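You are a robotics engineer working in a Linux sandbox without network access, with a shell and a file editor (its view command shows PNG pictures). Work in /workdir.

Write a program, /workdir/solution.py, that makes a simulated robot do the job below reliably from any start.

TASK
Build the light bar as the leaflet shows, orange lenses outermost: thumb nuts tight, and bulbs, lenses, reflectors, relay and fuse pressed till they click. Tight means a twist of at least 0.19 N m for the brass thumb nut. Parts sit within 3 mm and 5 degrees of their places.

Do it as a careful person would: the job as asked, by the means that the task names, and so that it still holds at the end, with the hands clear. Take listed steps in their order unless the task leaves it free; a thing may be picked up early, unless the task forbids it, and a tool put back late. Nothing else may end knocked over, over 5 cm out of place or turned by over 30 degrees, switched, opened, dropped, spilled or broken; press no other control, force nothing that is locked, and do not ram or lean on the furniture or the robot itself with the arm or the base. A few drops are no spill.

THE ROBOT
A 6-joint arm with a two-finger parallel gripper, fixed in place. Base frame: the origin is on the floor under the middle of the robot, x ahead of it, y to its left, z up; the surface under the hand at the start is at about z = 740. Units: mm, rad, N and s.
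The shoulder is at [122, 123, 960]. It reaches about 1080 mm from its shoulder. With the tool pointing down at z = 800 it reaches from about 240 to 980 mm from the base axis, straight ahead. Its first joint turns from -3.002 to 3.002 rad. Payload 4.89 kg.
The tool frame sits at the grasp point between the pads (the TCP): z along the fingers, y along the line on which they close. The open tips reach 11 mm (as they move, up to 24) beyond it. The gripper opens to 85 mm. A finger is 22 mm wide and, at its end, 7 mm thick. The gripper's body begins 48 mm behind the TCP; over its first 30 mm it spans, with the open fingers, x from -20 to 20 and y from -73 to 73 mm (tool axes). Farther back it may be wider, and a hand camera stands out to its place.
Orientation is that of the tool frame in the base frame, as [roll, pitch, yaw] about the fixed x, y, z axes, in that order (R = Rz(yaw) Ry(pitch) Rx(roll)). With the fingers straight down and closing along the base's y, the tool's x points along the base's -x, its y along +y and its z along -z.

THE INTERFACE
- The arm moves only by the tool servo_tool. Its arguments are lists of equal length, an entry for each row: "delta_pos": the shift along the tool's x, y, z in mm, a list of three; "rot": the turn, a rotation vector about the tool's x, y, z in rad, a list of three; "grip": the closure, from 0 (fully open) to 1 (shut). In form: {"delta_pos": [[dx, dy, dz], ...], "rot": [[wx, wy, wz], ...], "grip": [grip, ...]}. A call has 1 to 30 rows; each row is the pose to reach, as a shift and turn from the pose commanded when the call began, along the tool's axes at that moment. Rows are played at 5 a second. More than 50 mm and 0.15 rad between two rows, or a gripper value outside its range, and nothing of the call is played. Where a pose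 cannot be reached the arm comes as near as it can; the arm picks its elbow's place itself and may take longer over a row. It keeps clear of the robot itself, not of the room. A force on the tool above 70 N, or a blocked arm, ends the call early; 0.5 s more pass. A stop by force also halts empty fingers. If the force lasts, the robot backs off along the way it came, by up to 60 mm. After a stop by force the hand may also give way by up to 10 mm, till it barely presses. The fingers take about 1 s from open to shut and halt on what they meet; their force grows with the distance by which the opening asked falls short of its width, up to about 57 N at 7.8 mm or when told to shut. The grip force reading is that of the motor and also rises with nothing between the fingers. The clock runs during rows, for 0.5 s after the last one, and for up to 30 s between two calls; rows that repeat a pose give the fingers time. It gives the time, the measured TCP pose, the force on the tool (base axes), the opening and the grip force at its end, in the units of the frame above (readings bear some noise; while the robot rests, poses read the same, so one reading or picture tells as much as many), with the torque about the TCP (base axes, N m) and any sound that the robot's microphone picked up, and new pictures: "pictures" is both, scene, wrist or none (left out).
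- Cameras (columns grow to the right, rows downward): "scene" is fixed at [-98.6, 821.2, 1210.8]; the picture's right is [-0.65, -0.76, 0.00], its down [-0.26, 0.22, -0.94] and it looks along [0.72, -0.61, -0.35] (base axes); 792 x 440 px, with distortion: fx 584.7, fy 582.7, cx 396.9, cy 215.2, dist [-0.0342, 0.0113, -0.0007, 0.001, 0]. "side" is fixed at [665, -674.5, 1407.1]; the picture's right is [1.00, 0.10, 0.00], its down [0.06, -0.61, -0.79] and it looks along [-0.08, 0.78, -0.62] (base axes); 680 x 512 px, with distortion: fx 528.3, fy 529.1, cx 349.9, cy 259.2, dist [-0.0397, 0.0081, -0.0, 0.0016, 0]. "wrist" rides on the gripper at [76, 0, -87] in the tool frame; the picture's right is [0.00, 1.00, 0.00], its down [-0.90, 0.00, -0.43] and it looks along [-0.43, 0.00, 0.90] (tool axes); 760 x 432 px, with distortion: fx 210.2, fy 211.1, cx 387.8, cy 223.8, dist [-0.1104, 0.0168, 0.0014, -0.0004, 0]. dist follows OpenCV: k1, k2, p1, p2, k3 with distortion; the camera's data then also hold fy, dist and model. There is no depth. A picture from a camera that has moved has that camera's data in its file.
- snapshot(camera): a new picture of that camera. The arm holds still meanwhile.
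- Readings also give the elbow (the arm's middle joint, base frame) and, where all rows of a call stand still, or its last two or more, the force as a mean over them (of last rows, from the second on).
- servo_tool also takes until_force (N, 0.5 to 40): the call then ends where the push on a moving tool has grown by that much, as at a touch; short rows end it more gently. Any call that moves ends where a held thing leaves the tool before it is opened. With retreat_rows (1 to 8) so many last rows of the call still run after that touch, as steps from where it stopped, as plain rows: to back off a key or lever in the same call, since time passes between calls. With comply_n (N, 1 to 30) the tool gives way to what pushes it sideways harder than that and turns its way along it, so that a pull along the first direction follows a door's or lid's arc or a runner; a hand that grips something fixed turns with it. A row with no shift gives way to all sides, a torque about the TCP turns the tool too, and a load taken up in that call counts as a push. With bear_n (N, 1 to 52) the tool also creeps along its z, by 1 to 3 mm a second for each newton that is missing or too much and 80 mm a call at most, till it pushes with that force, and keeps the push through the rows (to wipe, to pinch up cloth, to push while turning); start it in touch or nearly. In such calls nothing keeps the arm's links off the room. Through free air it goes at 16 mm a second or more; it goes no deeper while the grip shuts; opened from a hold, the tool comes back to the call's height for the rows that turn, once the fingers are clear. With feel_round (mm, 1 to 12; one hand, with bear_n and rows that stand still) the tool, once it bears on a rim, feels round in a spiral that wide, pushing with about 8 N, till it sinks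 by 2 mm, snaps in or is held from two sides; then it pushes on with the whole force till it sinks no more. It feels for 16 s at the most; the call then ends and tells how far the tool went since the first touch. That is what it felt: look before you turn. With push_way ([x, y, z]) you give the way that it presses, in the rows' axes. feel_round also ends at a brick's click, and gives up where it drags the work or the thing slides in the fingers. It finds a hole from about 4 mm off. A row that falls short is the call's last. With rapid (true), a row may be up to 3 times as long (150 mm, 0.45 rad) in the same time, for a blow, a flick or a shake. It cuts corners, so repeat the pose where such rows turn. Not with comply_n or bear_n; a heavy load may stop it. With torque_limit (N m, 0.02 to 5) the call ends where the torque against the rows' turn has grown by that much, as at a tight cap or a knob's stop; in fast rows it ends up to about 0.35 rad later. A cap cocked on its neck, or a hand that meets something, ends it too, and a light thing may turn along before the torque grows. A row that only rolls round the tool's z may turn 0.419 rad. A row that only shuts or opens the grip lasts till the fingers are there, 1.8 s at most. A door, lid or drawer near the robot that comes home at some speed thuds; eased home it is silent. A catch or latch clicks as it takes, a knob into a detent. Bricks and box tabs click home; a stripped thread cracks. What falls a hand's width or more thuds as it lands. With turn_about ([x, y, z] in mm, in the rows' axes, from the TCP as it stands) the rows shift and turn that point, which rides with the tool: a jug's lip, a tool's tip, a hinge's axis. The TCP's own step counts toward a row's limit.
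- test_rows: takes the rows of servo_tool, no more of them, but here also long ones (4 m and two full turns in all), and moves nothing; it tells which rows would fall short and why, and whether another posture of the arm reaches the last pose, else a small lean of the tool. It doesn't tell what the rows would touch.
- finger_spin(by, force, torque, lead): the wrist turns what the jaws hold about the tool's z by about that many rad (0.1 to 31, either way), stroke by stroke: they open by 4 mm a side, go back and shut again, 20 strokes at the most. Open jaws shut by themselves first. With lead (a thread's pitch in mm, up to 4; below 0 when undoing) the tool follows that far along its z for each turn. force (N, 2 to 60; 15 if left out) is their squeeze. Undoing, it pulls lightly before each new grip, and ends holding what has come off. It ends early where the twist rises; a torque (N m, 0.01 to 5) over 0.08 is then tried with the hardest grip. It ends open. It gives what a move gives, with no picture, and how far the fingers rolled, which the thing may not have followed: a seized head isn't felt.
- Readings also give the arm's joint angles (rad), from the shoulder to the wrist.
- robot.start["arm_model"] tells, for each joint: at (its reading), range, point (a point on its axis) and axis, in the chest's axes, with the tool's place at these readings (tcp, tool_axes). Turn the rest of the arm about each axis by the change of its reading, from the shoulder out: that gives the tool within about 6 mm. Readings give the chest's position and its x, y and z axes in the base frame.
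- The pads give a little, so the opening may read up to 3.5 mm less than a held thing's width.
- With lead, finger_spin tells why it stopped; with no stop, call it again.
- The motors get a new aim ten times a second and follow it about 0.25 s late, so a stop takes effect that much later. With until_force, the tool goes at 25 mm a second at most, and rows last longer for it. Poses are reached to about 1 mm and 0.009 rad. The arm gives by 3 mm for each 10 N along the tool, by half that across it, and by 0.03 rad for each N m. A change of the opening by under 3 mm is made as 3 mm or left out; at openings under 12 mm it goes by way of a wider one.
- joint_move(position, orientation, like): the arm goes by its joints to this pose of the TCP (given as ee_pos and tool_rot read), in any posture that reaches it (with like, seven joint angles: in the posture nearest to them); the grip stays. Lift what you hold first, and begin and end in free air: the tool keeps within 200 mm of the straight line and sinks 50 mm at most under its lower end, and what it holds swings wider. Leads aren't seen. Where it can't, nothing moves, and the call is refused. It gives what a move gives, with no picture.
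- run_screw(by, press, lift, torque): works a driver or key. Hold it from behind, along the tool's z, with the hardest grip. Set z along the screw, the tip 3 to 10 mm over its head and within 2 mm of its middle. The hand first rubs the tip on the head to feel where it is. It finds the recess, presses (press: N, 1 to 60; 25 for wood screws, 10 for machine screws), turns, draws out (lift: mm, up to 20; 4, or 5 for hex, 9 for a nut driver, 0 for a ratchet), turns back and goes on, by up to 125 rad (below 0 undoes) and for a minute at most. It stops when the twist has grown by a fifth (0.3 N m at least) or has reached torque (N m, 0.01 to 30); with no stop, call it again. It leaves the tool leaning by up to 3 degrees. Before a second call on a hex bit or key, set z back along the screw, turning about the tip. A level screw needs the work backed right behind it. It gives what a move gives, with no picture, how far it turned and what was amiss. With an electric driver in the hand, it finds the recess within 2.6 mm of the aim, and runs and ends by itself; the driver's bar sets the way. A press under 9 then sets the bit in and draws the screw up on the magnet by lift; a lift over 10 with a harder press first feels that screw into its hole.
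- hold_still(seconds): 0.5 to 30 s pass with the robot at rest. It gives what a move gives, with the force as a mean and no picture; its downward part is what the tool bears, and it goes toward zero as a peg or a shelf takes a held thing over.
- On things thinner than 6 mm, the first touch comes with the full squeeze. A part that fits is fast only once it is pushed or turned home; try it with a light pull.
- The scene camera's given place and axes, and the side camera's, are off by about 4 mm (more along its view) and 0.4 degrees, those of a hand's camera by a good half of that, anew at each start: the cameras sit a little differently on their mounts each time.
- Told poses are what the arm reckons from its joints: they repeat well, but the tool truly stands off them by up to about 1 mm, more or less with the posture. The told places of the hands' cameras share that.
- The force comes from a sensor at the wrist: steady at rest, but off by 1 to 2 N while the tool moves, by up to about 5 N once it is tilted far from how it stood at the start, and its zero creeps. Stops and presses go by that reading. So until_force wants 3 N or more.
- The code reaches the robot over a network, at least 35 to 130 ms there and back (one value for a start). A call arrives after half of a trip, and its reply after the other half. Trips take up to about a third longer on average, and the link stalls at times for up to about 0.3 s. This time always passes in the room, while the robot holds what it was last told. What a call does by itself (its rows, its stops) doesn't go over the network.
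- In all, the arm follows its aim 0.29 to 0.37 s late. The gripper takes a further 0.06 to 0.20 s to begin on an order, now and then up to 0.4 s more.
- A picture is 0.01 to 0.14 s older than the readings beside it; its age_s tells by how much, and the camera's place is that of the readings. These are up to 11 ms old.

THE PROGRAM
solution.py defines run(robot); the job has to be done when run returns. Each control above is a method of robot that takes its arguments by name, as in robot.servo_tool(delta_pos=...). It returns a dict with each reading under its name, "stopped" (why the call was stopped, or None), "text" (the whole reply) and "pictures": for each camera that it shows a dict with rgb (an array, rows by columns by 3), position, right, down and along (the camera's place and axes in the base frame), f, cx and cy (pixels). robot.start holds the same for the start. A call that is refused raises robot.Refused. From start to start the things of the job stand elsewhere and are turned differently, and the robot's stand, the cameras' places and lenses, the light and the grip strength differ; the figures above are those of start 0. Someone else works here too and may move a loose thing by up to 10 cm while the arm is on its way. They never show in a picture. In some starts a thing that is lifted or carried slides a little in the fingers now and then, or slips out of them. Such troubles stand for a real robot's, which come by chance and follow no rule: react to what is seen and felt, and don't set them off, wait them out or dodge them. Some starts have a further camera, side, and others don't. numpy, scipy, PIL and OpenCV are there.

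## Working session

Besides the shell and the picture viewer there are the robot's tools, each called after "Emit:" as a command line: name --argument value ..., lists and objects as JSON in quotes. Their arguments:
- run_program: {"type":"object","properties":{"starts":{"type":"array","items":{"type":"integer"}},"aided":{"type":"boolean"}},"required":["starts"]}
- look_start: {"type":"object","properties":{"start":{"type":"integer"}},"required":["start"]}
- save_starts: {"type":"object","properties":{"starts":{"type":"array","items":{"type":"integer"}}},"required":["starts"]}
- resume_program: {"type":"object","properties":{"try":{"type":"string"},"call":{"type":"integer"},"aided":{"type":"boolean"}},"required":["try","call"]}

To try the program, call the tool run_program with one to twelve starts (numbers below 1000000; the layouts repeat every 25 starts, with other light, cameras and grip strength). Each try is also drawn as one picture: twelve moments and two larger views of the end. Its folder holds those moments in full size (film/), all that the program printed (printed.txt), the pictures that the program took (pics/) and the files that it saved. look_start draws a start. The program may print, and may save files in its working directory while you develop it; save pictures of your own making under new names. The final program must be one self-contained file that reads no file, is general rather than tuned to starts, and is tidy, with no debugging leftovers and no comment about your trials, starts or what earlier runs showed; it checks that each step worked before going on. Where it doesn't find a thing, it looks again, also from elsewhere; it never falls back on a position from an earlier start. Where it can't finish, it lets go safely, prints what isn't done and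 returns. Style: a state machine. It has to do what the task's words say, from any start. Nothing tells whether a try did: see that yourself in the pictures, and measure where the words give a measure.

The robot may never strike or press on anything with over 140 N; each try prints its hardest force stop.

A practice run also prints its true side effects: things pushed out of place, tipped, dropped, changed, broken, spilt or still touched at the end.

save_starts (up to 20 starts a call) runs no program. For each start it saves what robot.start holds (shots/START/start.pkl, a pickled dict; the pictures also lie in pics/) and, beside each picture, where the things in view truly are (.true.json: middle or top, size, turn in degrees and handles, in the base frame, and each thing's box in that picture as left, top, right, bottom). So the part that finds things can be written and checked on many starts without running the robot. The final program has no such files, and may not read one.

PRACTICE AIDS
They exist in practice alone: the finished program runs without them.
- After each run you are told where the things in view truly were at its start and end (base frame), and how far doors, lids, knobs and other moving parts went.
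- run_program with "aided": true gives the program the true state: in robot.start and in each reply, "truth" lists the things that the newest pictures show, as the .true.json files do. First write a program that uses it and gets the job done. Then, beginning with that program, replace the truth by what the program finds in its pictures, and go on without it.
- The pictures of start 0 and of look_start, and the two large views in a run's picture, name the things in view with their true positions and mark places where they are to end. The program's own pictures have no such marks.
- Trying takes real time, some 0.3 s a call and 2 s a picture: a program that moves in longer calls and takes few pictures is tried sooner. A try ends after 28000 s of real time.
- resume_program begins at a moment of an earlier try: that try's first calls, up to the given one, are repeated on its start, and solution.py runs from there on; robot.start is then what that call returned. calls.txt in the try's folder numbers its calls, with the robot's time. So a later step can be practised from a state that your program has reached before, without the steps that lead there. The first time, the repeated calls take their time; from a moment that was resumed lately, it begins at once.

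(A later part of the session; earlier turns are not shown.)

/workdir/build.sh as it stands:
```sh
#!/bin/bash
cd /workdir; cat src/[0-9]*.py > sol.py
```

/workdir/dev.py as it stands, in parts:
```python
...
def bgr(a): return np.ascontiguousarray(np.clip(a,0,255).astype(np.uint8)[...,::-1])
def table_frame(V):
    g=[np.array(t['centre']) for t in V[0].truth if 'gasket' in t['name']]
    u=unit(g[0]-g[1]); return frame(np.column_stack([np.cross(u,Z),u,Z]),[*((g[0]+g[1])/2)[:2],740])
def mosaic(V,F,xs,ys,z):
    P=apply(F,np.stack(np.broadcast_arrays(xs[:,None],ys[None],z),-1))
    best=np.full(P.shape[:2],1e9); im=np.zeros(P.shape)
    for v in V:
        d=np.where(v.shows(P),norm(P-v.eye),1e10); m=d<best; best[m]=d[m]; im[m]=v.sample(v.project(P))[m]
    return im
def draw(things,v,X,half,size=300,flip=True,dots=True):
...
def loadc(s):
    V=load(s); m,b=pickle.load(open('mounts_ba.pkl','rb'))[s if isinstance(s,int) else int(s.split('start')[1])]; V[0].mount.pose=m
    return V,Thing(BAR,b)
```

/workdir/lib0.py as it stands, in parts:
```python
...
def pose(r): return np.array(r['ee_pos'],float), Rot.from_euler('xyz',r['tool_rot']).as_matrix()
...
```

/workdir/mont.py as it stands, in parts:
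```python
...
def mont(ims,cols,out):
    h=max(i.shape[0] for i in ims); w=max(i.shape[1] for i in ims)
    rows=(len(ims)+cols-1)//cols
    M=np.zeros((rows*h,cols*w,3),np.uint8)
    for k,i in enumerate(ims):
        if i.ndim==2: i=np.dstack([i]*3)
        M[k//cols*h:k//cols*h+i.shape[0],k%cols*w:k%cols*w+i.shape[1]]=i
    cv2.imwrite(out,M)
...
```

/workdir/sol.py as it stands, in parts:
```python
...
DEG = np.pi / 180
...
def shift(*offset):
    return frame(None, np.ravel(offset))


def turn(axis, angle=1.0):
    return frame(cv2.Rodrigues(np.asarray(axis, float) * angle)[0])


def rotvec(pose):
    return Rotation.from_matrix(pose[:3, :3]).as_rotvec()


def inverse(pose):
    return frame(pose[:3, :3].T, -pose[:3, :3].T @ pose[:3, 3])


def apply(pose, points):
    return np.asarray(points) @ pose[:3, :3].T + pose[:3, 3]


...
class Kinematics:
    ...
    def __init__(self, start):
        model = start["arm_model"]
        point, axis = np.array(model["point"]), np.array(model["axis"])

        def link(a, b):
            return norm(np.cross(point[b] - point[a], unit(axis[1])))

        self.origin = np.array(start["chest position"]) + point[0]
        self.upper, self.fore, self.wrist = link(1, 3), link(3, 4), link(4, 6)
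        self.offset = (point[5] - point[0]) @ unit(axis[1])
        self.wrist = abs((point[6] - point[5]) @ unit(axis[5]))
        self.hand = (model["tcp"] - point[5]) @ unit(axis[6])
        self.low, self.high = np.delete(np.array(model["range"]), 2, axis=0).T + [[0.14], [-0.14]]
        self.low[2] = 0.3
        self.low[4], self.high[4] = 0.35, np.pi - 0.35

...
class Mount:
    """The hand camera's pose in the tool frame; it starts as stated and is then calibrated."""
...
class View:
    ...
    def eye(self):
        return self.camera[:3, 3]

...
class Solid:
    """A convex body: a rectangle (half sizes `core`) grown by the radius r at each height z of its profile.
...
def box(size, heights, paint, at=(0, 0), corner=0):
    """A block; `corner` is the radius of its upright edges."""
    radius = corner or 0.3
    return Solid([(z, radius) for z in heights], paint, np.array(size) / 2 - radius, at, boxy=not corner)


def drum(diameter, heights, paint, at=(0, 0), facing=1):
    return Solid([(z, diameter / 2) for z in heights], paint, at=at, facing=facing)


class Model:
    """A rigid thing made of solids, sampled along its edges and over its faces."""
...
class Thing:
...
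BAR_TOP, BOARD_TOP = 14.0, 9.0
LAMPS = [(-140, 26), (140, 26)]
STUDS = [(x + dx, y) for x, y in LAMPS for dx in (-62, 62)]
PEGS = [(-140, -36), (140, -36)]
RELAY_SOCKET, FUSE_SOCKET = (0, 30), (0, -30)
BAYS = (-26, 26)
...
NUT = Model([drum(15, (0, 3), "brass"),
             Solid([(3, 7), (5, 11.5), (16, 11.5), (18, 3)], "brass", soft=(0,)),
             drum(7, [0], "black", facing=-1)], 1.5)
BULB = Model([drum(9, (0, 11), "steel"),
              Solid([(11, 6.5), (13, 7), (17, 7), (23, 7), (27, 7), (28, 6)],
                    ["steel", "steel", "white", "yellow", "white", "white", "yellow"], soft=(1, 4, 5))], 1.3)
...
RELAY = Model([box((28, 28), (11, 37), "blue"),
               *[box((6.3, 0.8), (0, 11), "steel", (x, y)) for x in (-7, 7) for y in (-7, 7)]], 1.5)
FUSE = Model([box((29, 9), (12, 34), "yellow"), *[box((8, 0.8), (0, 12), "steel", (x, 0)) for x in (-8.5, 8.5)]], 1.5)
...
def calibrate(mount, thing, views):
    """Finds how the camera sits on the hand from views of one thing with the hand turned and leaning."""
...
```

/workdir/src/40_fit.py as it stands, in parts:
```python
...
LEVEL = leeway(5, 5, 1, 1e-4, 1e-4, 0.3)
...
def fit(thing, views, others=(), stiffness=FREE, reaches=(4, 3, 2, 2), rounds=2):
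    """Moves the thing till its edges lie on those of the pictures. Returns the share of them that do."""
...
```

```bash
cd /workdir && cat src/30_solids.py src/35_models.py src/40_fit.py
```

```text
# ---------------------------------------------------------------- solid models

class Solid:
    """A convex body: a rectangle (half sizes `core`) grown by the radius r at each height z of its profile.

    `paint` names the colour of the bottom, of each band of the profile and of the top. A `boxy` solid has
    sharp upright edges, `soft` lists the rings of the profile that show only in outline, and a solid with a
    single ring is a flat mark.
    """

    def __init__(self, profile, paint, core=(0, 0), at=(0, 0), boxy=False, soft=(), facing=1):
        self.profile, self.soft, self.boxy, self.flat = np.array(profile, float), soft, boxy, len(profile) == 1
        self.paint = [paint] * (len(profile) + 1) if isinstance(paint, str) else paint
        quarter = [45] if boxy else np.linspace(0, 90, 4) if any(core) else np.arange(0, 90, 15)
        angles = (np.arange(4)[:, None] * 90 + quarter).ravel() * DEG
        corners = np.repeat([[1, 1], [-1, 1], [-1, -1], [1, -1]], len(quarter), axis=0) * np.array(core) + at
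        outward = np.column_stack([np.cos(angles), np.sin(angles)]) * (np.sqrt(2) if boxy else 1)
        self.rings = np.array([np.insert(corners + r * outward, 2, z, axis=1) for z, r in self.profile])
        self.chords = np.roll(self.rings, -1, axis=1) - self.rings
        walls = unit(np.cross(self.chords[:-1], np.diff(self.rings, axis=0)))
        cap = np.tile(Z * facing, (1, len(angles), 1))
        self.normals = np.concatenate([cap if self.flat else -cap, walls, cap])
        self.planes = np.vstack([walls.reshape(-1, 3), -Z, Z])
        self.limits = np.append((walls * self.rings[:-1]).sum(-1), [-self.profile[0, 0], self.profile[-1, 0]])
        self.middle = self.rings[[0, -1]].mean((0, 1))
        self.radius = norm(self.rings - self.middle).max()

    def edges(self, step):
        """Rows of point, direction, both faces' normals, length and whether it shows off the outline too."""
        def rows(start, chord, first, second, sharp):
            count = max(1, round(norm(chord) / step))
            return [[*(start + chord * (k + 0.5) / count), *unit(chord), *first, *second, norm(chord) / count, sharp]
                    for k in range(count)]

        found = []
        for j, i in np.ndindex(self.rings.shape[:2]):
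            point, above = self.rings[j, i], self.normals[j + 1]
            found += rows(point, self.chords[j, i], self.normals[j, i], above[i], j not in self.soft)
            if j + 1 < len(self.rings):
                found += rows(point, self.rings[j + 1, i] - point, above[i - 1], above[i], self.boxy)
        return np.array(found)

    def faces(self, step):
        """Evenly spread points of the surface, with their normals and the names of their colours."""
        def spread(length):
            count = max(1, round(length / step))
            return (np.arange(count) + 0.5) / count

        found = []
        for j in range(len(self.rings) - 1):
            run = np.append(0, np.cumsum(norm(self.chords[j])))
            for along in spread(run[-1]) * run[-1]:
                i = np.searchsorted(run, along) - 1
                low, high = self.rings[j:j + 2, i] + self.chords[j:j + 2, i] * (along - run[i]) / (run[i + 1] - run[i])
                found += [(low + (high - low) * k, self.normals[j + 1, i], self.paint[j + 1])
                          for k in spread(norm(high - low))]
        for j in (-1,) if self.flat else (0, -1):
            low, size = self.rings[j].min(0), np.ptp(self.rings[j], axis=0)
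            grid = low + size * [(u, v, 0) for u in spread(size[0]) for v in spread(size[1])]
            found += [(point, self.normals[j, 0], self.paint[j]) for point in grid[self.within(grid, j) > 0.5]]
        return [np.array(column) for column in zip(*found)] or [np.zeros((0, 3)), np.zeros((0, 3)), np.zeros(0, str)]

    def within(self, points, ring):
        inward = unit(np.cross(Z, self.chords[ring]))
        return (points @ inward.T - (self.rings[ring] * inward).sum(1)).min(1)

    def covers(self, points):
        if self.flat:
            return (np.abs(points[:, 2] - self.profile[0, 0]) < 0.2) & (self.within(points, 0) > -0.5)
        return (points @ self.planes.T - self.limits).max(1) < 0.1

    def span(self, origins, ways, inset=0.0):
        """Where the lines origin + t * way enter and leave the solid; they miss it if they leave first."""
        room, rate = self.limits - inset - origins @ self.planes.T, ways @ self.planes.T
        crossing = room / np.where(np.abs(rate) < 1e-9, 1e-9, rate)
        return (np.where(rate <= -1e-9, crossing, -np.inf).max(-1), np.where(rate > -1e-9, crossing, np.inf).min(-1))


def box(size, heights, paint, at=(0, 0), corner=0):
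    """A block; `corner` is the radius of its upright edges."""
    radius = corner or 0.3
    return Solid([(z, radius) for z in heights], paint, np.array(size) / 2 - radius, at, boxy=not corner)


def drum(diameter, heights, paint, at=(0, 0), facing=1):
    return Solid([(z, diameter / 2) for z in heights], paint, at=at, facing=facing)


class Model:
    """A rigid thing made of solids, sampled along its edges and over its faces."""

    def __init__(self, solids, step):
        self.solids = [solid for solid in solids if not solid.flat]
        edges = np.vstack([solid.edges(step) for solid in solids])
        self.points, self.ways, self.sides = edges[:, :3], edges[:, 3:6], edges[:, 6:12].reshape(-1, 2, 3)
        self.lengths, self.sharp = edges[:, 12], edges[:, 13] > 0
        faces = []
        for solid in solids:
            columns = solid.faces(1.5 * step)
            hidden = np.zeros(len(columns[0]), bool)
            for other in solids:
                if other is not solid and not solid.flat:
                    hidden |= other.covers(columns[0])
            faces.append([column[~hidden] for column in columns])
        self.skin, self.normals, self.paint = (np.concatenate(column) for column in zip(*faces))
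        self.corners = np.vstack([solid.rings.reshape(-1, 3) for solid in self.solids])
        self.cloud = np.vstack([self.skin, self.points[self.sharp], self.corners])
        self.middle = (self.corners.min(0) + self.corners.max(0)) / 2
        self.radius = norm(self.corners - self.middle).max()

    def hides(self, points, eye):
        """Which of the points can't be seen from the eye (all in the model's frame)."""
        hidden, ways = np.zeros(len(points), bool), unit(eye - points)
        for solid in self.solids:
            offset = solid.middle - points
            near = np.flatnonzero((offset ** 2).sum(1) - (offset * ways).sum(1) ** 2 < solid.radius ** 2)
            if len(near):
                enter, leave = solid.span(points[near], ways[near], 0.12)
                hidden[near] |= leave > np.maximum(enter, 0)
        return hidden

    def outline(self, eye):
        """The edge samples that face the eye as an outline, a crease or a change of colour."""
        front = np.einsum("nsk,nk->ns", self.sides, eye - self.points) > 0
        return np.flatnonzero((front[:, 0] ^ front[:, 1]) | (self.sharp & front.all(1)))


@dataclass(eq=False)
class Thing:
    model: Model
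    pose: np.ndarray

    @property
    def middle(self):
        return apply(self.pose, self.model.middle)

    @property
    def cloud(self):
        return apply(self.pose, self.model.cloud)

    def hides(self, points, eye):
        back = inverse(self.pose)
        return self.model.hides(apply(back, points), apply(back, eye))


# ---------------------------------------------------------------- the kit

BAR_TOP, BOARD_TOP = 14.0, 9.0
LAMPS = [(-140, 26), (140, 26)]
STUDS = [(x + dx, y) for x, y in LAMPS for dx in (-62, 62)]
PEGS = [(-140, -36), (140, -36)]
RELAY_SOCKET, FUSE_SOCKET = (0, 30), (0, -30)
BAYS = (-26, 26)

BAR = Model([Solid([(2, 2), (12, 2), (13.4, 1.4), (BAR_TOP, 0.1)], "white", (218, 63), boxy=True, soft=(0, 1, 3)),
             box((34, 34), (BAR_TOP, 26.5), "black", RELAY_SOCKET, 3),
             box((36, 16), (BAR_TOP, 27.5), "black", FUSE_SOCKET, 3),
             *[drum(5, (BAR_TOP, 40), "steel", at) for at in STUDS],
             *[drum(8, (BAR_TOP, 19), "black", at) for at in PEGS],
             *[drum(7.6, [BAR_TOP], "brass", (x + dx, y)) for x, y in LAMPS for dx in BAYS]], 3)


def board(holder, height):
    return Model([box((196, 322), (0, BOARD_TOP), "wood"),
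                  box(holder, (BOARD_TOP, height), "grey", (68, -105), 3),
                  *[box((20, 20), (BOARD_TOP, 17), "grey", (x, -139), 3) for x in (-43, 19)],
                  *[drum(11, [17], "black", (x, -139)) for x in (-43, 19)]], 3)


BOARDS = [board((32, 32), 19), board((35, 16), 19)]
GASKET = Model([box((148, 56), (0, 4), "black", corner=8),
                *[drum(6.5, [4], "any", (x, 0)) for x in (-62, 62)],
                *[drum(12, [4], "any", (x, 0)) for x in BAYS]], 2.5)
BACK = Model([box((148, 56), (0, 11), "grey", corner=8),
              *[box((39, 43), (11, 15), "steel", (x, 0)) for x in BAYS],
              *[drum(6.5, [11], "any", (x, 0)) for x in (-62, 62)],
              *[drum(10.5, [15], "any", (x, 0)) for x in BAYS]], 2.5)
NUT = Model([drum(15, (0, 3), "brass"),
             Solid([(3, 7), (5, 11.5), (16, 11.5), (18, 3)], "brass", soft=(0,)),
             drum(7, [0], "black", facing=-1)], 1.5)
BULB = Model([drum(9, (0, 11), "steel"),
              Solid([(11, 6.5), (13, 7), (17, 7), (23, 7), (27, 7), (28, 6)],
                    ["steel", "steel", "white", "yellow", "white", "white", "yellow"], soft=(1, 4, 5))], 1.3)
RED_LENS, ORANGE_LENS = (Model([Solid([(0, 3), (26.5, 3), (28.3, 2.3), (29, 0.5)], colour, (19, 21), soft=(1, 2, 3))], 2)
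                         for colour in ("red", "orange"))
REFLECTOR = Model([drum(44, (0, 7), "black"), drum(41, (7, 10), "red")], 2)
RELAY = Model([box((28, 28), (11, 37), "blue"),
               *[box((6.3, 0.8), (0, 11), "steel", (x, y)) for x in (-7, 7) for y in (-7, 7)]], 1.5)
FUSE = Model([box((29, 9), (12, 34), "yellow"), *[box((8, 0.8), (0, 12), "steel", (x, 0)) for x in (-8.5, 8.5)]], 1.5)


# ---------------------------------------------------------------- fitting models to pictures

def visible(points, view, things):
    shown = view.shows(points)
    for thing in things:
        if shown.any():
            shown[shown] = ~thing.hides(points[shown], view.eye)
    return shown


class Tracing:
    """The edges of a thing that one view shows, and the picture's edges that lie nearest to them."""

    def __init__(self, thing, view, others):
        index = thing.model.outline(apply(inverse(thing.pose), view.eye))
        self.index = index[visible(apply(thing.pose, thing.model.points[index]), view, [thing, *others])]
        self.model, self.view = thing.model, view

    def match(self, pose, reach):
        """Searches `reach` pixels to both sides of each edge sample. Sets, for each of them: its place, the
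        picture's shift for a shift in space, the offset found, its weight, and how well the edge is borne out."""
        self.points = apply(pose, self.model.points[self.index])
        pixel, *moved = self.view.project(self.points + np.vstack([np.zeros(3), np.eye(3) / 4])[:, None])
        jacobian = np.stack(moved - pixel, axis=-1) * 4
        along = np.einsum("nik,nk->ni", jacobian, self.model.ways[self.index] @ pose[:3, :3].T)
        self.length = norm(along) * self.model.lengths[self.index]
        along = unit(along)
        across = along[:, ::-1] * [1, -1]
        self.slope = np.einsum("ni,nik->nk", across, jacobian)
        steps = np.arange(-reach - 1, reach + 1.1, 0.5)
        strip = self.view.sample(pixel[:, None, None] + across[:, None, None] * steps[:, None]
                                 + along[:, None, None] * np.array([-0.75, 0.75])[:, None, None])
        profile = strip[:, 0] + strip[:, 1]
        rise = ((profile[:, 2:] - profile[:, :-2]) ** 2).sum(-1) / 4
        skew = ((strip[:, 1, 1:-1] - strip[:, 0, 1:-1]) ** 2).sum(-1) / 2.25
        contrast = np.maximum(rise - 2 * skew, 0) / (rise + (2.5 + 0.006 * profile[:, 1:-1].sum(-1)) ** 2)
        left, peak, right = rise[:, :-2], rise[:, 1:-1], rise[:, 2:]
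        offset = steps[2:-2] + 0.25 * (right - left) / np.maximum(2 * peak - left - right, 1e-6)
        strength = contrast[:, 1:-1] * ((peak >= left) & (peak > right))
        best = np.arange(len(pixel)), (strength * np.exp(-(offset / reach) ** 2)).argmax(1)
        self.offset = np.clip(offset[best], -reach, reach)
        self.support = strength[best] * np.exp(-(self.offset / 1.0) ** 2)
        self.weight = strength[best] * self.length / (1 + (3 * self.offset / reach) ** 2)
        gap = pixel[cKDTree(pixel).query(pixel, min(7, len(pixel)))[1]] - pixel[:, None]
        beside, ahead = np.abs((gap * across[:, None]).sum(-1)), np.abs((gap * along[:, None]).sum(-1))
        self.weight[((beside > 0.4 + 0.5 * ahead) & (beside < 3)).any(1)] *= 0.25
        return self

    def rows(self, pivot):
        return np.hstack([self.slope, np.cross(self.points - pivot, self.slope)])


def trace(thing, views, others):
    tracings = [Tracing(thing, view, others) for view in views]
    return [tracing for tracing in tracings if len(tracing.index) > 5]


def solve_step(rows, offsets, weights, stiffness, drift):
    """A least-squares step that also pulls back the drift from the first guess, as stiffly as given."""
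    weighted = rows.T * weights
    return np.linalg.solve(weighted @ rows + stiffness, weighted @ offsets - stiffness @ drift)


def leeway(*sigmas, axes=np.eye(3)):
    """The stiffness that lets a fit shift and turn about this much along and about the given axes."""
    both = np.kron(np.eye(2), axes)
    return both @ np.diag(np.array(sigmas, float) ** -2) @ both.T


FREE = leeway(5, 5, 5, 0.3, 0.3, 0.3)
LEVEL = leeway(5, 5, 1, 1e-4, 1e-4, 0.3)
SLIDING = leeway(5, 5, 0.01, 1e-5, 1e-5, 0.3)


def fit(thing, views, others=(), stiffness=FREE, reaches=(4, 3, 2, 2), rounds=2):
    """Moves the thing till its edges lie on those of the pictures. Returns the share of them that do."""
    drift, tracings = np.zeros(6), []
    for reach in reaches:
        tracings = trace(thing, views, others)
        for _ in range(rounds if tracings else 0):
            pivot = thing.middle
            rows = np.vstack([tracing.match(thing.pose, reach).rows(pivot) for tracing in tracings])
            step = solve_step(rows, np.concatenate([t.offset for t in tracings]),
                              np.concatenate([t.weight for t in tracings]), stiffness, drift)
            thing.pose = shift(pivot + step[:3]) @ turn(step[3:]) @ shift(-pivot) @ thing.pose
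            drift += step
    return sum(t.support @ t.length for t in tracings) / (sum(t.length.sum() for t in tracings) + 10)


def calibrate(mount, thing, views):
    """Finds how the camera sits on the hand from views of one thing with the hand turned and leaning."""
    stiffness = np.diag(np.array([10, 10, 3, 0.01, 0.01, 0.1, 3, 3, 3, 0.01, 0.01, 0.01]) ** -2.0)
    drift = np.zeros(12)
    for reach in (10, 8, 6, 4, 3, 2, 2, 2):
        tracings = [tracing.match(thing.pose, reach) for tracing in trace(thing, views, ())]
        rows = np.vstack([np.hstack([t.rows(thing.pose[:3, 3]),
                                     -t.rows(t.view.eye) @ np.kron(np.eye(2), t.view.tool[:3, :3])])
                          for t in tracings])
        step = solve_step(rows, np.concatenate([t.offset for t in tracings]),
                          np.concatenate([t.weight for t in tracings]), stiffness, drift)
        thing.pose, mount.pose = nudged(thing.pose, step[:6]), nudged(mount.pose, step[6:])
        drift += step
```

```bash
cd /workdir && cat dev.py mont.py collect.py t1.py; ls runs; df -h . | tail -1
```

```text
from sol import *
import pickle,glob,json,time,sys
from mont import mont
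np.set_printoptions(precision=2,suppress=True,linewidth=170)
def load(s,mount=None):
    f=sorted(glob.glob(f'runs/00[5-7]_start{s}/log.pkl'))[0] if isinstance(s,int) else f'runs/{s}/log.pkl'
    L=pickle.load(open(f,'rb')); m=mount or Mount(); V=[]
    for l in L:
        p=dict(l['pic'])
        if p['rgb'].ndim<3: p['rgb']=cv2.imdecode(p['rgb'],1)
        v=View(p,l['pose'][:3,3] if 'pose' in l else l['p'],l['w'],m); v.tag=l['tag']; v.truth=l.get('truth'); v.told=p['position']; V.append(v)
    return V
def bgr(a): return np.ascontiguousarray(np.clip(a,0,255).astype(np.uint8)[...,::-1])
def table_frame(V):
    g=[np.array(t['centre']) for t in V[0].truth if 'gasket' in t['name']]
    u=unit(g[0]-g[1]); return frame(np.column_stack([np.cross(u,Z),u,Z]),[*((g[0]+g[1])/2)[:2],740])
def mosaic(V,F,xs,ys,z):
    P=apply(F,np.stack(np.broadcast_arrays(xs[:,None],ys[None],z),-1))
    best=np.full(P.shape[:2],1e9); im=np.zeros(P.shape)
    for v in V:
        d=np.where(v.shows(P),norm(P-v.eye),1e10); m=d<best; best[m]=d[m]; im[m]=v.sample(v.project(P))[m]
    return im
def draw(things,v,X,half,size=300,flip=True,dots=True):
    u,w=v.project(np.array(X,float)); h=half*v.focal[0]/norm(np.array(X)-v.eye)
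    s=size/(2*h); M=np.array([[s,0,size/2-s*u],[0,s,size/2-s*w]])
    im=cv2.warpAffine(v.rgb,M,(size,size),flags=cv2.INTER_CUBIC); im=bgr(im*min(2.2,120/im.mean()))
    for t in things:
        tr=Tracing(t,v,[o for o in things if o is not t])
        for p in v.project(apply(t.pose,t.model.points[tr.index])):
            cv2.circle(im,tuple(np.round((M@[*p,1])*16).astype(int)),12,(0,255,0),-1,cv2.LINE_AA,4)
    return np.ascontiguousarray(im[::-1,::-1]) if flip else im
def truepose(t,model):
    return shift(t['centre'])@turn(Z,t['yaw']*DEG)@shift(-model.middle)
def measure(sets,sel,names):
    """sets: (thing,views,others); sel(P,ways)->mask; names: dict name-> fn(P)->displacement field"""
    A=[];b=[];W=[]
    for th,V,O in sets:
        for t in trace(th,V,O):
            t.match(th.pose,3); P=th.model.points[t.index]; m=sel(P,th.model.ways[t.index])
            if m.sum()==0: continue
            g=t.slope[m]@th.pose[:3,:3]
            A.append(np.column_stack([(f(P[m])*g).sum(1) for f in names.values()])); b.append(t.offset[m]); W.append(t.weight[m]*(1+t.offset[m]**2))
    A=np.vstack(A);b=np.concatenate(b);W=np.concatenate(W); x=np.zeros(A.shape[1])
    for sg in (2,1,.5,.4,.4,.4):
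        w=W/(1+((A@x-b)/sg)**2); x=np.linalg.solve((A.T*w)@A+np.eye(len(x))*.1,(A.T*w)@b)
    return ' '.join(f'{k}{v:+.2f}' for k,v in zip(names,x))+f'  n={len(b)} res={np.median(np.abs(A@x-b)):.2f}'
def ring(sets,z,at=(0,0),rad=1e3,rin=0,round_=False):
    c=np.array([*at,0]); sel=lambda P,w:(np.abs(P[:,2]-z)<.01)&(norm(P[:,:2]-at)<rad)&(norm(P[:,:2]-at)>rin)&(np.abs(w[:,2])<.01)
    n={'dx':lambda P:X,'dy':lambda P:Y,'dz':lambda P:Z}
    P=sets[0][0].model.points; P=P[sel(P,sets[0][0].model.ways)]; h=np.abs(P-c).max(0)
    if round_: n['dD']=lambda P:unit((P-c)*[1,1,0])/2
    else: n['dX']=lambda P:(P-c)*X/h[0]/2; n['dY']=lambda P:(P-c)*Y/h[1]/2
    print('ring z',z,at,2*h[:2],measure(sets,sel,n))
def loadc(s):
    V=load(s); m,b=pickle.load(open('mounts_ba.pkl','rb'))[s if isinstance(s,int) else int(s.split('start')[1])]; V[0].mount.pose=m
    return V,Thing(BAR,b)
import sys,cv2,numpy as np
def mont(ims,cols,out):
    h=max(i.shape[0] for i in ims); w=max(i.shape[1] for i in ims)
    rows=(len(ims)+cols-1)//cols
    M=np.zeros((rows*h,cols*w,3),np.uint8)
    for k,i in enumerate(ims):
        if i.ndim==2: i=np.dstack([i]*3)
        M[k//cols*h:k//cols*h+i.shape[0],k%cols*w:k%cols*w+i.shape[1]]=i
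    cv2.imwrite(out,M)
if __name__=='__main__':
    out,cols,sc,box=sys.argv[1:5]
    ims=[]
    for f in sys.argv[5:]:
        i=cv2.imread(f)
        if box!='-':
            l,t,r,b=map(int,box.split(',')); i=i[t:b,l:r]
        ims.append(cv2.resize(i,None,fx=float(sc),fy=float(sc),interpolation=cv2.INTER_CUBIC if float(sc)>1 else cv2.INTER_AREA))
    mont(ims,int(cols),out)
import pickle
class Arm0:
    def __init__(s,robot):
        s.robot=robot; s.kin=Kinematics(robot.start); s.note(robot.start); s.log=[]; s.g=0
    def note(s,r):
        s.reply=r; s.pose=frame(Rotation.from_euler('xyz',r['tool_rot']).as_matrix(),r['ee_pos']); s.q=np.delete(r['joint angles'],2)
        if r['stopped']: print('STOP',r['stopped'])
    def play(s,poses,**kw):
        while poses:
            part,poses=poses[:30],poses[30:]
            rel=[inverse(s.pose)@p for p in part]
            s.note(s.robot.servo_tool(delta_pos=[r[:3,3].tolist() for r in rel],rot=[rotvec(r).tolist() for r in rel],grip=[s.g]*len(rel),**({} if poses else kw)))
    def go(s,T,tag=None):
        q=s.kin.solve(T); n=1
        while True:
            P=[s.kin.chain(s.q+(q-s.q)*i/n)[0] for i in range(n+1)]
            for i,p in enumerate(P): p[2,3]=max(p[2,3],s.pose[2,3]+(T[2,3]-s.pose[2,3])*i/n)
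            D=[inverse(a)@b for a,b in zip(P,P[1:])]
            if max(max(norm(d[:3,3])/46,norm(rotvec(d))/0.14) for d in D)<1: break
            n+=1
        s.play(P[1:]+[T],**({'pictures':'wrist'} if tag else {}))
        if tag:
            p=dict(s.reply['pictures']['wrist']); p['rgb']=cv2.imencode('.png',p['rgb'])[1]
            s.log.append(dict(tag=tag,pose=s.pose,q=s.q,w=s.reply['grip_width'],pic=p,truth=s.reply.get('truth')))
def run(robot):
    a=Arm0(robot); T=robot.start['truth']
    for az in (-15,25,65):
        a.go(shift(60,0,0)@turn(Z,az*DEG)@shift(620,0,1120)@DOWN,'over')
    g=[np.array(t['centre']) for t in T if 'gasket' in t['name']]
    u=unit(g[0]-g[1]); F=frame(np.column_stack([np.cross(u,Z),u,Z]),[*((g[0]+g[1])/2)[:2],740])
    spots=[]
    for k,y in enumerate((480,350,220,75,-75,-220,-350,-480)):
        xs=[-290,-170,-50] if abs(y)>300 else [-290,-150]
        spots+=[(x,y) for x in xs[::(-1)**(k+1)]]
    for x,y in spots:
        c=apply(F,[x,y,220]); out=unit((c-a.kin.origin)*[1,1,0])
        for back in range(0,400,10):
            R=turn(np.cross(out,Z),min(back/300,0.5))@frame(F[:3,:3])@DOWN
            P=shift(c-out*back)@R@shift(-76,0,87)
            if a.kin.solve(P) is not None: break
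        a.go(P,'survey')
    b=np.array(T[0]['centre']); out=unit((b-a.kin.origin)*[1,1,0])
    for yaw,z,tilt in ((-2.3,100,(0,0)),(-1.4,90,(0.45,0)),(-0.5,170,(0,0)),(0,70,(0,-0.45)),(0,70,(0,0)),(1.0,90,(-0.45,0)),(2.0,120,(0,0))):
        P=shift(b-out*25+Z*z)@turn(Z,heading(out))@turn([*tilt,0])@turn(Z,yaw)@DOWN
        if a.kin.solve(P) is None: print('skip',yaw); continue
        a.go(P,'bar')
    pickle.dump(a.log,open('log.pkl','wb'))
from dev import *
for gam in (1,2.2):
  sets=[]
  for s in range(0,25,2):
    V,bar=loadc(s); B=[v for v in V if v.tag=='bar']
    for v in B: v.rgb=(200*(v.rgb/200)**gam).astype(np.float32)
    sets.append((bar,B,()))
  print('gamma',gam)
  for z in (2,12,13.4,14):
    for nm,ax in (('x',0),('y',1)):
      for sg in (-1,1):
        try: print(' side',z,nm,sg,measure(sets,lambda P,w:(np.abs(P[:,2]-z)<.01)&(np.abs(w[:,1-ax])>.99)&(sg*P[:,ax]>(215,60)[ax]),{'out':lambda P:sg*np.eye(3)[ax],'dz':lambda P:Z*(z==13.4)}))
        except Exception as e: pass
  for so in BAR.solids[1:3]+BAR.solids[-1:]:
    for z in so.profile[:,0]: ring(sets,z,tuple(so.middle[:2].round(1).tolist()),25,round_=len(so.rings[0])==24)
  for x,y in LAMPS:
    ring(sets,BAR_TOP,(x+26,y),6,round_=True)
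003_start0
004_start0
004_start1
005_start0
005_start1
005_start2
005_start3
006_start10
006_start11
006_start12
006_start13
006_start14
006_start15
006_start4
006_start5
006_start6
006_start7
006_start8
006_start9
007_start16
007_start17
007_start18
007_start19
007_start20
007_start21
007_start22
007_start23
007_start24
/dev/vda        252G  2.4G   79G   3% /
```

View /workdir/start0/pics/000_side.png

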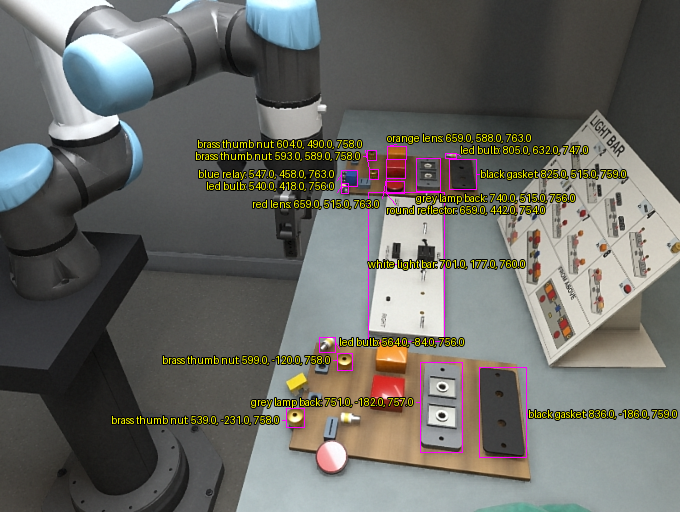

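```bash
cd /workdir && cat > t1.py <<'E'
from dev import *
V,bar=loadc('004_start0')
print([(i,v.tag) for i,v in enumerate(V)])
for t in V[0].truth: print(t)
V,bar=loadc(0)
F=table_frame(V)
im=mosaic([v for v in V if v.tag=='survey'],F,np.arange(80,-360,-0.7),np.arange(520,-520,-0.7),12)
cv2.imwrite('v/a.png',bgr(im))
E
python t1.py
```

```text
[(0, 'bar'), (1, 'bar'), (2, 'bar'), (3, 'bar'), (4, 'bar'), (5, 'bar'), (6, 'bar'), (7, 'bar'), (8, 'bar'), (9, 'bar'), (10, 'bar'), (11, 'bar'), (12, 'bar'), (13, 'bar'), (14, 'finger'), (15, 'finger'), (16, 'finger'), (17, 'finger'), (18, 'finger'), (19, 'finger'), (20, 'finger'), (21, 'barlow'), (22, 'barlow'), (23, 'barlow'), (24, 'bulb'), (25, 'bulb'), (26, 'bulb'), (27, 'bulb'), (28, 'bulb'), (29, 'bulb'), (30, 'bulb'), (31, 'nut'), (32, 'nut'), (33, 'nut'), (34, 'nut'), (35, 'nut'), (36, 'nut'), (37, 'nut'), (38, 'lens'), (39, 'lens'), (40, 'lens'), (41, 'lens'), (42, 'lens'), (43, 'lens'), (44, 'lens'), (45, 'back'), (46, 'back'), (47, 'back'), (48, 'back'), (49, 'back'), (50, 'back'), (51, 'back'), (52, 'fuse'), (53, 'fuse'), (54, 'fuse'), (55, 'fuse'), (56, 'fuse'), (57, 'fuse'), (58, 'fuse'), (59, 'refl'), (60, 'refl'), (61, 'refl'), (62, 'refl'), (63, 'refl'), (64, 'refl'), (65, 'refl')]Traceback (most recent call last):
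  File "/workdir/t1.py", line 4, in <module>
    for t in V[0].truth: print(t)
             ^^^^^^^^^^
TypeError: 'NoneType' object is not iterable
```

View /workdir/v/a.png

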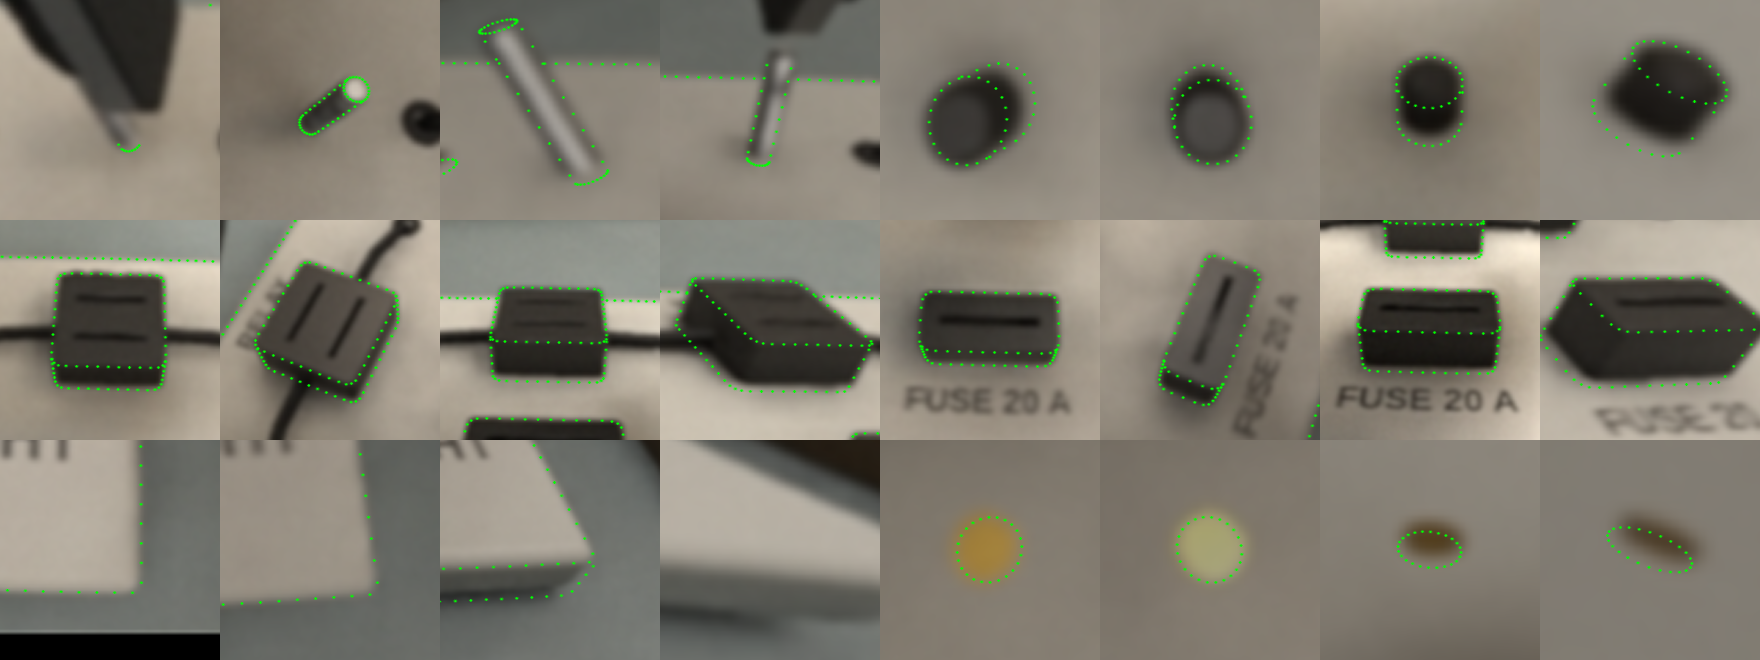

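```bash
cd /workdir && python - <<'E'
import re
s=open('src/10_kin.py').read()
s=s.replace("self.upper, self.fore, self.wrist = link(1, 3), link(3, 4), link(4, 6)","self.upper, self.fore = link(1, 3), link(3, 4)")
open('src/10_kin.py','w').write(s)
E
./build.sh; cat > t1.py <<'E'
from dev import *
import sol
def mkbar(prof,soft):
    return Model([Solid(prof, "white", (217, 62), boxy=True, soft=soft),
             box((34, 34), (BAR_TOP, 26.5), "black", RELAY_SOCKET, 3),
             box((36, 16), (BAR_TOP, 27.5), "black", FUSE_SOCKET, 3),
             *[drum(5, (BAR_TOP, 40), "steel", at) for at in STUDS],
             *[drum(8, (BAR_TOP, 19), "black", at) for at in PEGS],
             *[drum(8, [BAR_TOP], "brass", (x + dx, y)) for x, y in LAMPS for dx in BAYS]], 3)
D=[]
for s in range(0,25,2):
    V,bar=loadc(s); B=[v for v in V if v.tag=='bar']
    for v in B: v.raw=v.rgb
    D.append((B,bar.pose,B[0].mount.pose))
for gam in (1,1.6,2.2):
  for prof,soft in (([(2,3),(12,3),(13.4,2.4),(14,1.1)],(0,1,3)),([(2,2),(3,3),(11,3),(13.1,2.1),(14,.1)],(0,1,2,4)),([(3,2.6),(11,2.8),(13,2),(14,.1)],(0,1,3))):
    M=mkbar(prof,soft); E=[]
    for B,bp,mp in D:
        for v in B: v.rgb=(200*(v.raw/200)**gam).astype(np.float32)
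        m=B[0].mount; m.pose=Mount.STATED; th=Thing(M,bp@shift(1,-1,0))
        calibrate(m,th,B)
        E.append([*(m.pose[:3,3]-mp[:3,3]),*rotvec(m.pose@inverse(mp))*1e3,*(inverse(bp)@th.pose)[:3,3],*rotvec(inverse(bp)@th.pose)*1e3])
    E=np.array(E); print(gam,prof,'\n',E.mean(0),'\n',E.std(0))
E
python t1.py
```

```text
1 [(2, 3), (12, 3), (13.4, 2.4), (14, 1.1)] 
 [-0.36 -0.32  0.29 -0.64  1.74 -1.63 -0.11  0.18 -1.11  2.21 -0.06  1.67] 
 [0.31 0.38 0.34 1.06 1.17 2.04 0.05 0.06 0.33 2.05 0.76 1.83]
1 [(2, 2), (3, 3), (11, 3), (13.1, 2.1), (14, 0.1)] 
 [-0.58 -0.32  0.46 -0.56  1.96 -1.78 -0.11  0.11 -0.58  3.04  0.14  1.84] 
 [0.34 0.37 0.38 1.16 1.27 1.88 0.05 0.09 0.35 2.56 0.98 1.75]
1 [(3, 2.6), (11, 2.8), (13, 2), (14, 0.1)] 
 [-0.54 -0.29  0.42 -0.54  1.7  -1.82 -0.11  0.12 -0.32  2.75  0.23  1.83] 
 [0.32 0.36 0.36 1.2  1.24 1.87 0.05 0.08 0.3  2.77 1.15 1.75]
1.6 [(2, 3), (12, 3), (13.4, 2.4), (14, 1.1)] 
 [-0.18 -0.38  0.2  -0.91  1.3  -1.64 -0.1   0.2  -1.16  1.76 -0.05  1.48] 
 [0.3  0.39 0.35 1.13 1.1  2.05 0.06 0.05 0.34 1.67 0.71 1.81]
1.6 [(2, 2), (3, 3), (11, 3), (13.1, 2.1), (14, 0.1)] 
 [-0.42 -0.32  0.3  -0.69  1.58 -1.57 -0.11  0.14 -0.56  2.46  0.07  1.5 ] 
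 [0.32 0.36 0.36 1.17 1.18 1.81 0.05 0.07 0.35 2.15 0.91 1.66]
1.6 [(3, 2.6), (11, 2.8), (13, 2), (14, 0.1)] 
 [-0.39 -0.24  0.2  -0.43  1.36 -1.41 -0.11  0.14 -0.26  2.18  0.05  1.43] 
 [0.31 0.32 0.35 1.08 1.16 1.65 0.05 0.06 0.32 2.36 0.92 1.58]
2.2 [(2, 3), (12, 3), (13.4, 2.4), (14, 1.1)] 
 [ 0.02 -0.38 -0.07 -0.98  0.84 -1.3  -0.06  0.23 -1.08  0.95 -0.14  1.09] 
 [0.3  0.4  0.43 1.18 1.11 2.01 0.09 0.06 0.44 1.58 0.73 1.8 ]
2.2 [(2, 2), (3, 3), (11, 3), (13.1, 2.1), (14, 0.1)] 
 [-0.26 -0.29  0.09 -0.68  1.21 -1.16 -0.09  0.17 -0.52  2.06  0.02  1.07] 
 [0.31 0.32 0.37 1.1  1.1  1.51 0.06 0.06 0.38 1.75 0.79 1.45]
2.2 [(3, 2.6), (11, 2.8), (13, 2), (14, 0.1)] 
 [-0.28 -0.23  0.1  -0.45  1.12 -1.21 -0.1   0.16 -0.31  2.09 -0.08  1.19] 
 [0.32 0.34 0.38 1.1  1.15 1.57 0.06 0.06 0.36 2.04 0.86 1.5 ]
```

```bash
cd /workdir && grep -n "self.upper, self.fore" src/10_kin.py && python - <<'E'
s=open('src/35_models.py').read()
s=s.replace('Solid([(2, 2), (12, 2), (13.4, 1.4), (BAR_TOP, 0.1)], "white", (218, 63), boxy=True, soft=(0, 1, 3))','Solid([(3, 2.6), (11, 2.8), (13, 2), (BAR_TOP, 0.1)], "white", (217, 62), boxy=True, soft=(0, 1, 3))')
s=s.replace('drum(7.6, [BAR_TOP]','drum(8, [BAR_TOP]')
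open('src/35_models.py','w').write(s)
s=open('src/40_fit.py').read()
s=s.replace("[10, 10, 3, 0.01, 0.01, 0.1, 3, 3, 3, 0.01, 0.01, 0.01]","[10, 10, 3, 1e-4, 1e-4, 0.1, 3, 3, 3, 0.01, 0.01, 0.01]")
open('src/40_fit.py','w').write(s)
E
./build.sh; grep -n "Solid(\[(3, 2.6)" src/35_models.py; cat > t2.py <<'E'
from dev import *
V,bar=loadc('004_start0')
V0,_=loadc(0); T=V0[0].truth
for t in T: print(t['name'],t['centre'],t.get('size'),t['yaw'])
def crop(v,X,half,size=230):
    return draw([],v,X,half,size)
ims=[]
for tag,X,h in (('bulb',(540,418,756),24),('bulb',(547,458,763),34),('nut',None,18),('fuse',None,30)):
    W=[v for v in V if v.tag==tag]
    if X is None: X=W[0].tool[:3,3]*[1,1,0]+[0,0,756]; print(tag,[w.tool[:3,3] for w in W])
    ims+=[crop(v,X,h) for v in W]
mont(ims,7,'v/a.png')
E
python t2.py
```

```text
14:        self.upper, self.fore = link(1, 3), link(3, 4)
10:BAR = Model([Solid([(3, 2.6), (11, 2.8), (13, 2), (BAR_TOP, 0.1)], "white", (217, 62), boxy=True, soft=(0, 1, 3)),
white light bar [701.0, 177.0, 760.0] [440.0, 130.0, 40.0] -92.0
black gasket [825.0, 515.0, 759.0] [148.0, 56.0, 4.0] -90.0
grey lamp back [740.0, 515.0, 756.0] [148.0, 56.0, 15.0] -90.0
black gasket [836.0, -186.0, 759.0] [148.0, 56.0, 4.0] -93.0
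grey lamp back [751.0, -182.0, 757.0] [148.0, 56.0, 15.0] -93.0
brass thumb nut [593.0, 589.0, 758.0] [23.0, 23.0, 18.0] -90.0
led bulb [805.0, 632.0, 747.0] [14.0, 14.0, 28.0] 85.0
brass thumb nut [604.0, 490.0, 758.0] [23.0, 23.0, 18.0] 83.0
led bulb [540.0, 418.0, 756.0] [14.0, 14.0, 28.0] 25.0
orange lens [659.0, 588.0, 763.0] [44.0, 48.0, 29.0] -90.0
red lens [659.0, 515.0, 763.0] [44.0, 48.0, 29.0] -90.0
round reflector [659.0, 442.0, 754.0] [44.0, 44.0, 10.0] -90.0
blue relay [547.0, 458.0, 763.0] [28.0, 28.0, 37.0] -176.0
brass thumb nut [539.0, -231.0, 758.0] [23.0, 23.0, 18.0] -104.0
led bulb [564.0, -84.0, 756.0] [14.0, 14.0, 28.0] -177.0
brass thumb nut [599.0, -120.0, 758.0] [23.0, 23.0, 18.0] -94.0
nut [array([680.4, 489.4, 801. ]), array([680.9, 409.4, 800.7]), array([680.5, 569.2, 801.2]), array([603.8, 447.8, 805.8]), array([646.5, 490.4, 806.4]), array([603.1, 531.1, 806.8]), array([564.9, 503.8, 806.2])]
fuse [array([ 596.7, -165.6,  777.1]), array([ 603.9, -245.3,  800.4]), array([603.9, -84.5, 799.8]), array([ 527.2, -206.5,  805.9]), array([ 570.3, -164.8,  805.4]), array([ 527. , -122.5,  804.9]), array([ 513.4, -147.1,  848.8])]/workdir/dev.py:26: RuntimeWarning: divide by zero encountered in scalar divide
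  im=cv2.warpAffine(v.rgb,M,(size,size),flags=cv2.INTER_CUBIC); im=bgr(im*min(2.2,120/im.mean()))
```

View /workdir/v/a.png

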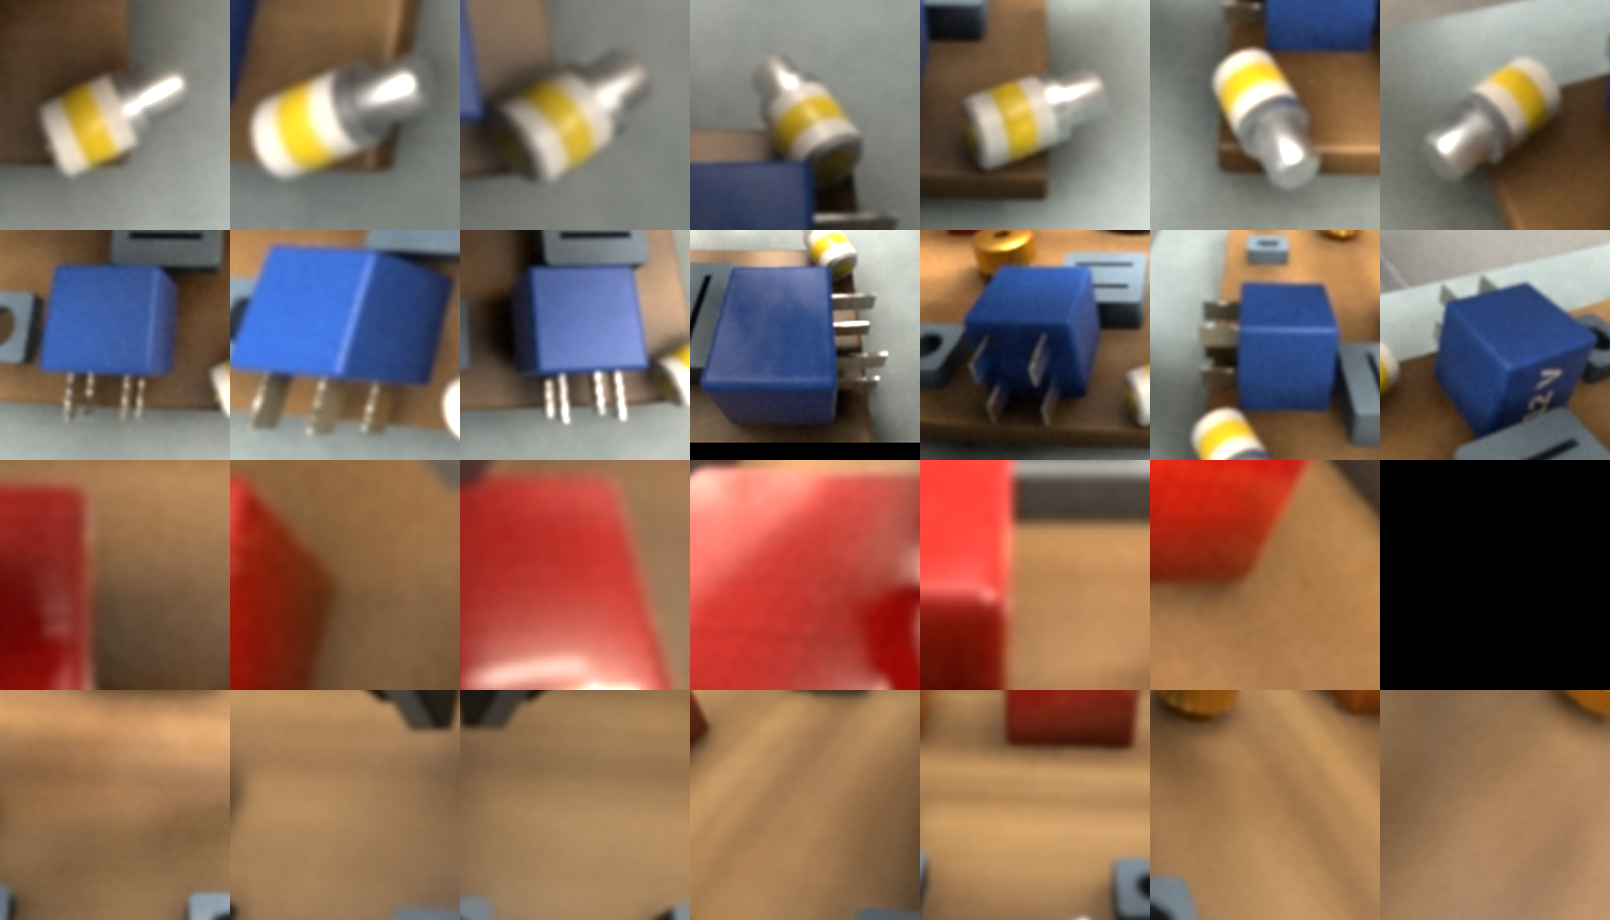

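```bash
cd /workdir && python - <<'E'
s=open('src/40_fit.py').read()
s=s.replace("""        left, peak, right = rise[:, :-2], rise[:, 1:-1], rise[:, 2:]
""","""        linear = ((profile[:, 2:] ** 2 - profile[:, :-2] ** 2) ** 2).sum(-1)
        left, peak, right = linear[:, :-2], linear[:, 1:-1], linear[:, 2:]
""")
open('src/40_fit.py','w').write(s)
E
./build.sh; cat >> dev.py <<'E'
def rest(model,R,xy,z):
    P=R@shift(-model.middle); return shift(*xy,z-apply(P,model.corners)[:,2].min())@P
def brute(model,views,xy,z,Rs,yaws,others=()):
    out=[]
    for R in Rs:
        for y in yaws:
            th=Thing(model,rest(model,turn(Z,y*DEG)@R,xy,z)); sc=fit(th,views,others,LEVEL,(8,6,4,3,2)); out.append((sc,th))
    out.sort(key=lambda o:-o[0]); th=out[0][1]; sc=fit(th,views,others); print([round(o[0],2) for o in out[:4]],round(sc,2),th.middle,th.pose[:3,2],th.pose[:3,0]); return th
E
cat > t2.py <<'E'
from dev import *
V,bar=loadc('004_start0'); print(bar.pose[:3,3])
G=lambda tag:[v for v in V if v.tag==tag]
I=np.eye(4); SX=turn(X,np.pi/2); SY=turn(Y,np.pi/2)
S={}
S['bulb']=(brute(BULB,G('bulb'),(540,418),749,[SX],range(0,360,30)),G('bulb'),24)
S['relay']=(brute(RELAY,G('bulb'),(547,458),749,[SX,SY],range(0,360,90)),G('bulb'),34)
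S['nut']=(brute(NUT,G('nut'),(604,490),749,[I],[0]),G('nut'),20)
S['fuse']=(brute(FUSE,G('fuse'),(527,-165),749,[SX],range(0,360,20)),G('fuse'),32)
pickle.dump({k:v[0].pose for k,v in S.items()},open('close1.pkl','wb'))
mont([draw([t],v,t.middle,h,240) for t,W,h in S.values() for v in W],7,'v/a.png')
E
python t2.py
```

```text
[701.35 176.29 740.31]
[np.float64(0.37), np.float64(0.23), np.float64(0.17), np.float64(0.11)] 0.36 [540.81 417.33 755.65] [-0.42  0.91  0.  ] [-0.91 -0.41  0.09]
[np.float64(0.38), np.float64(0.29), np.float64(0.13), np.float64(0.11)] 0.4 [547.18 458.   762.51] [ 1.    0.   -0.02] [-0.02  0.01 -1.  ]
[np.float64(0.4)] 0.44 [604.02 490.2  759.08] [ 0.02 -0.06  1.  ] [ 1.    0.09 -0.01]
[np.float64(0.23), np.float64(0.12), np.float64(0.12), np.float64(0.11)] 0.43 [ 531.76 -166.51  750.81] [-0.51  0.85 -0.12] [-0.82 -0.52 -0.23]
```

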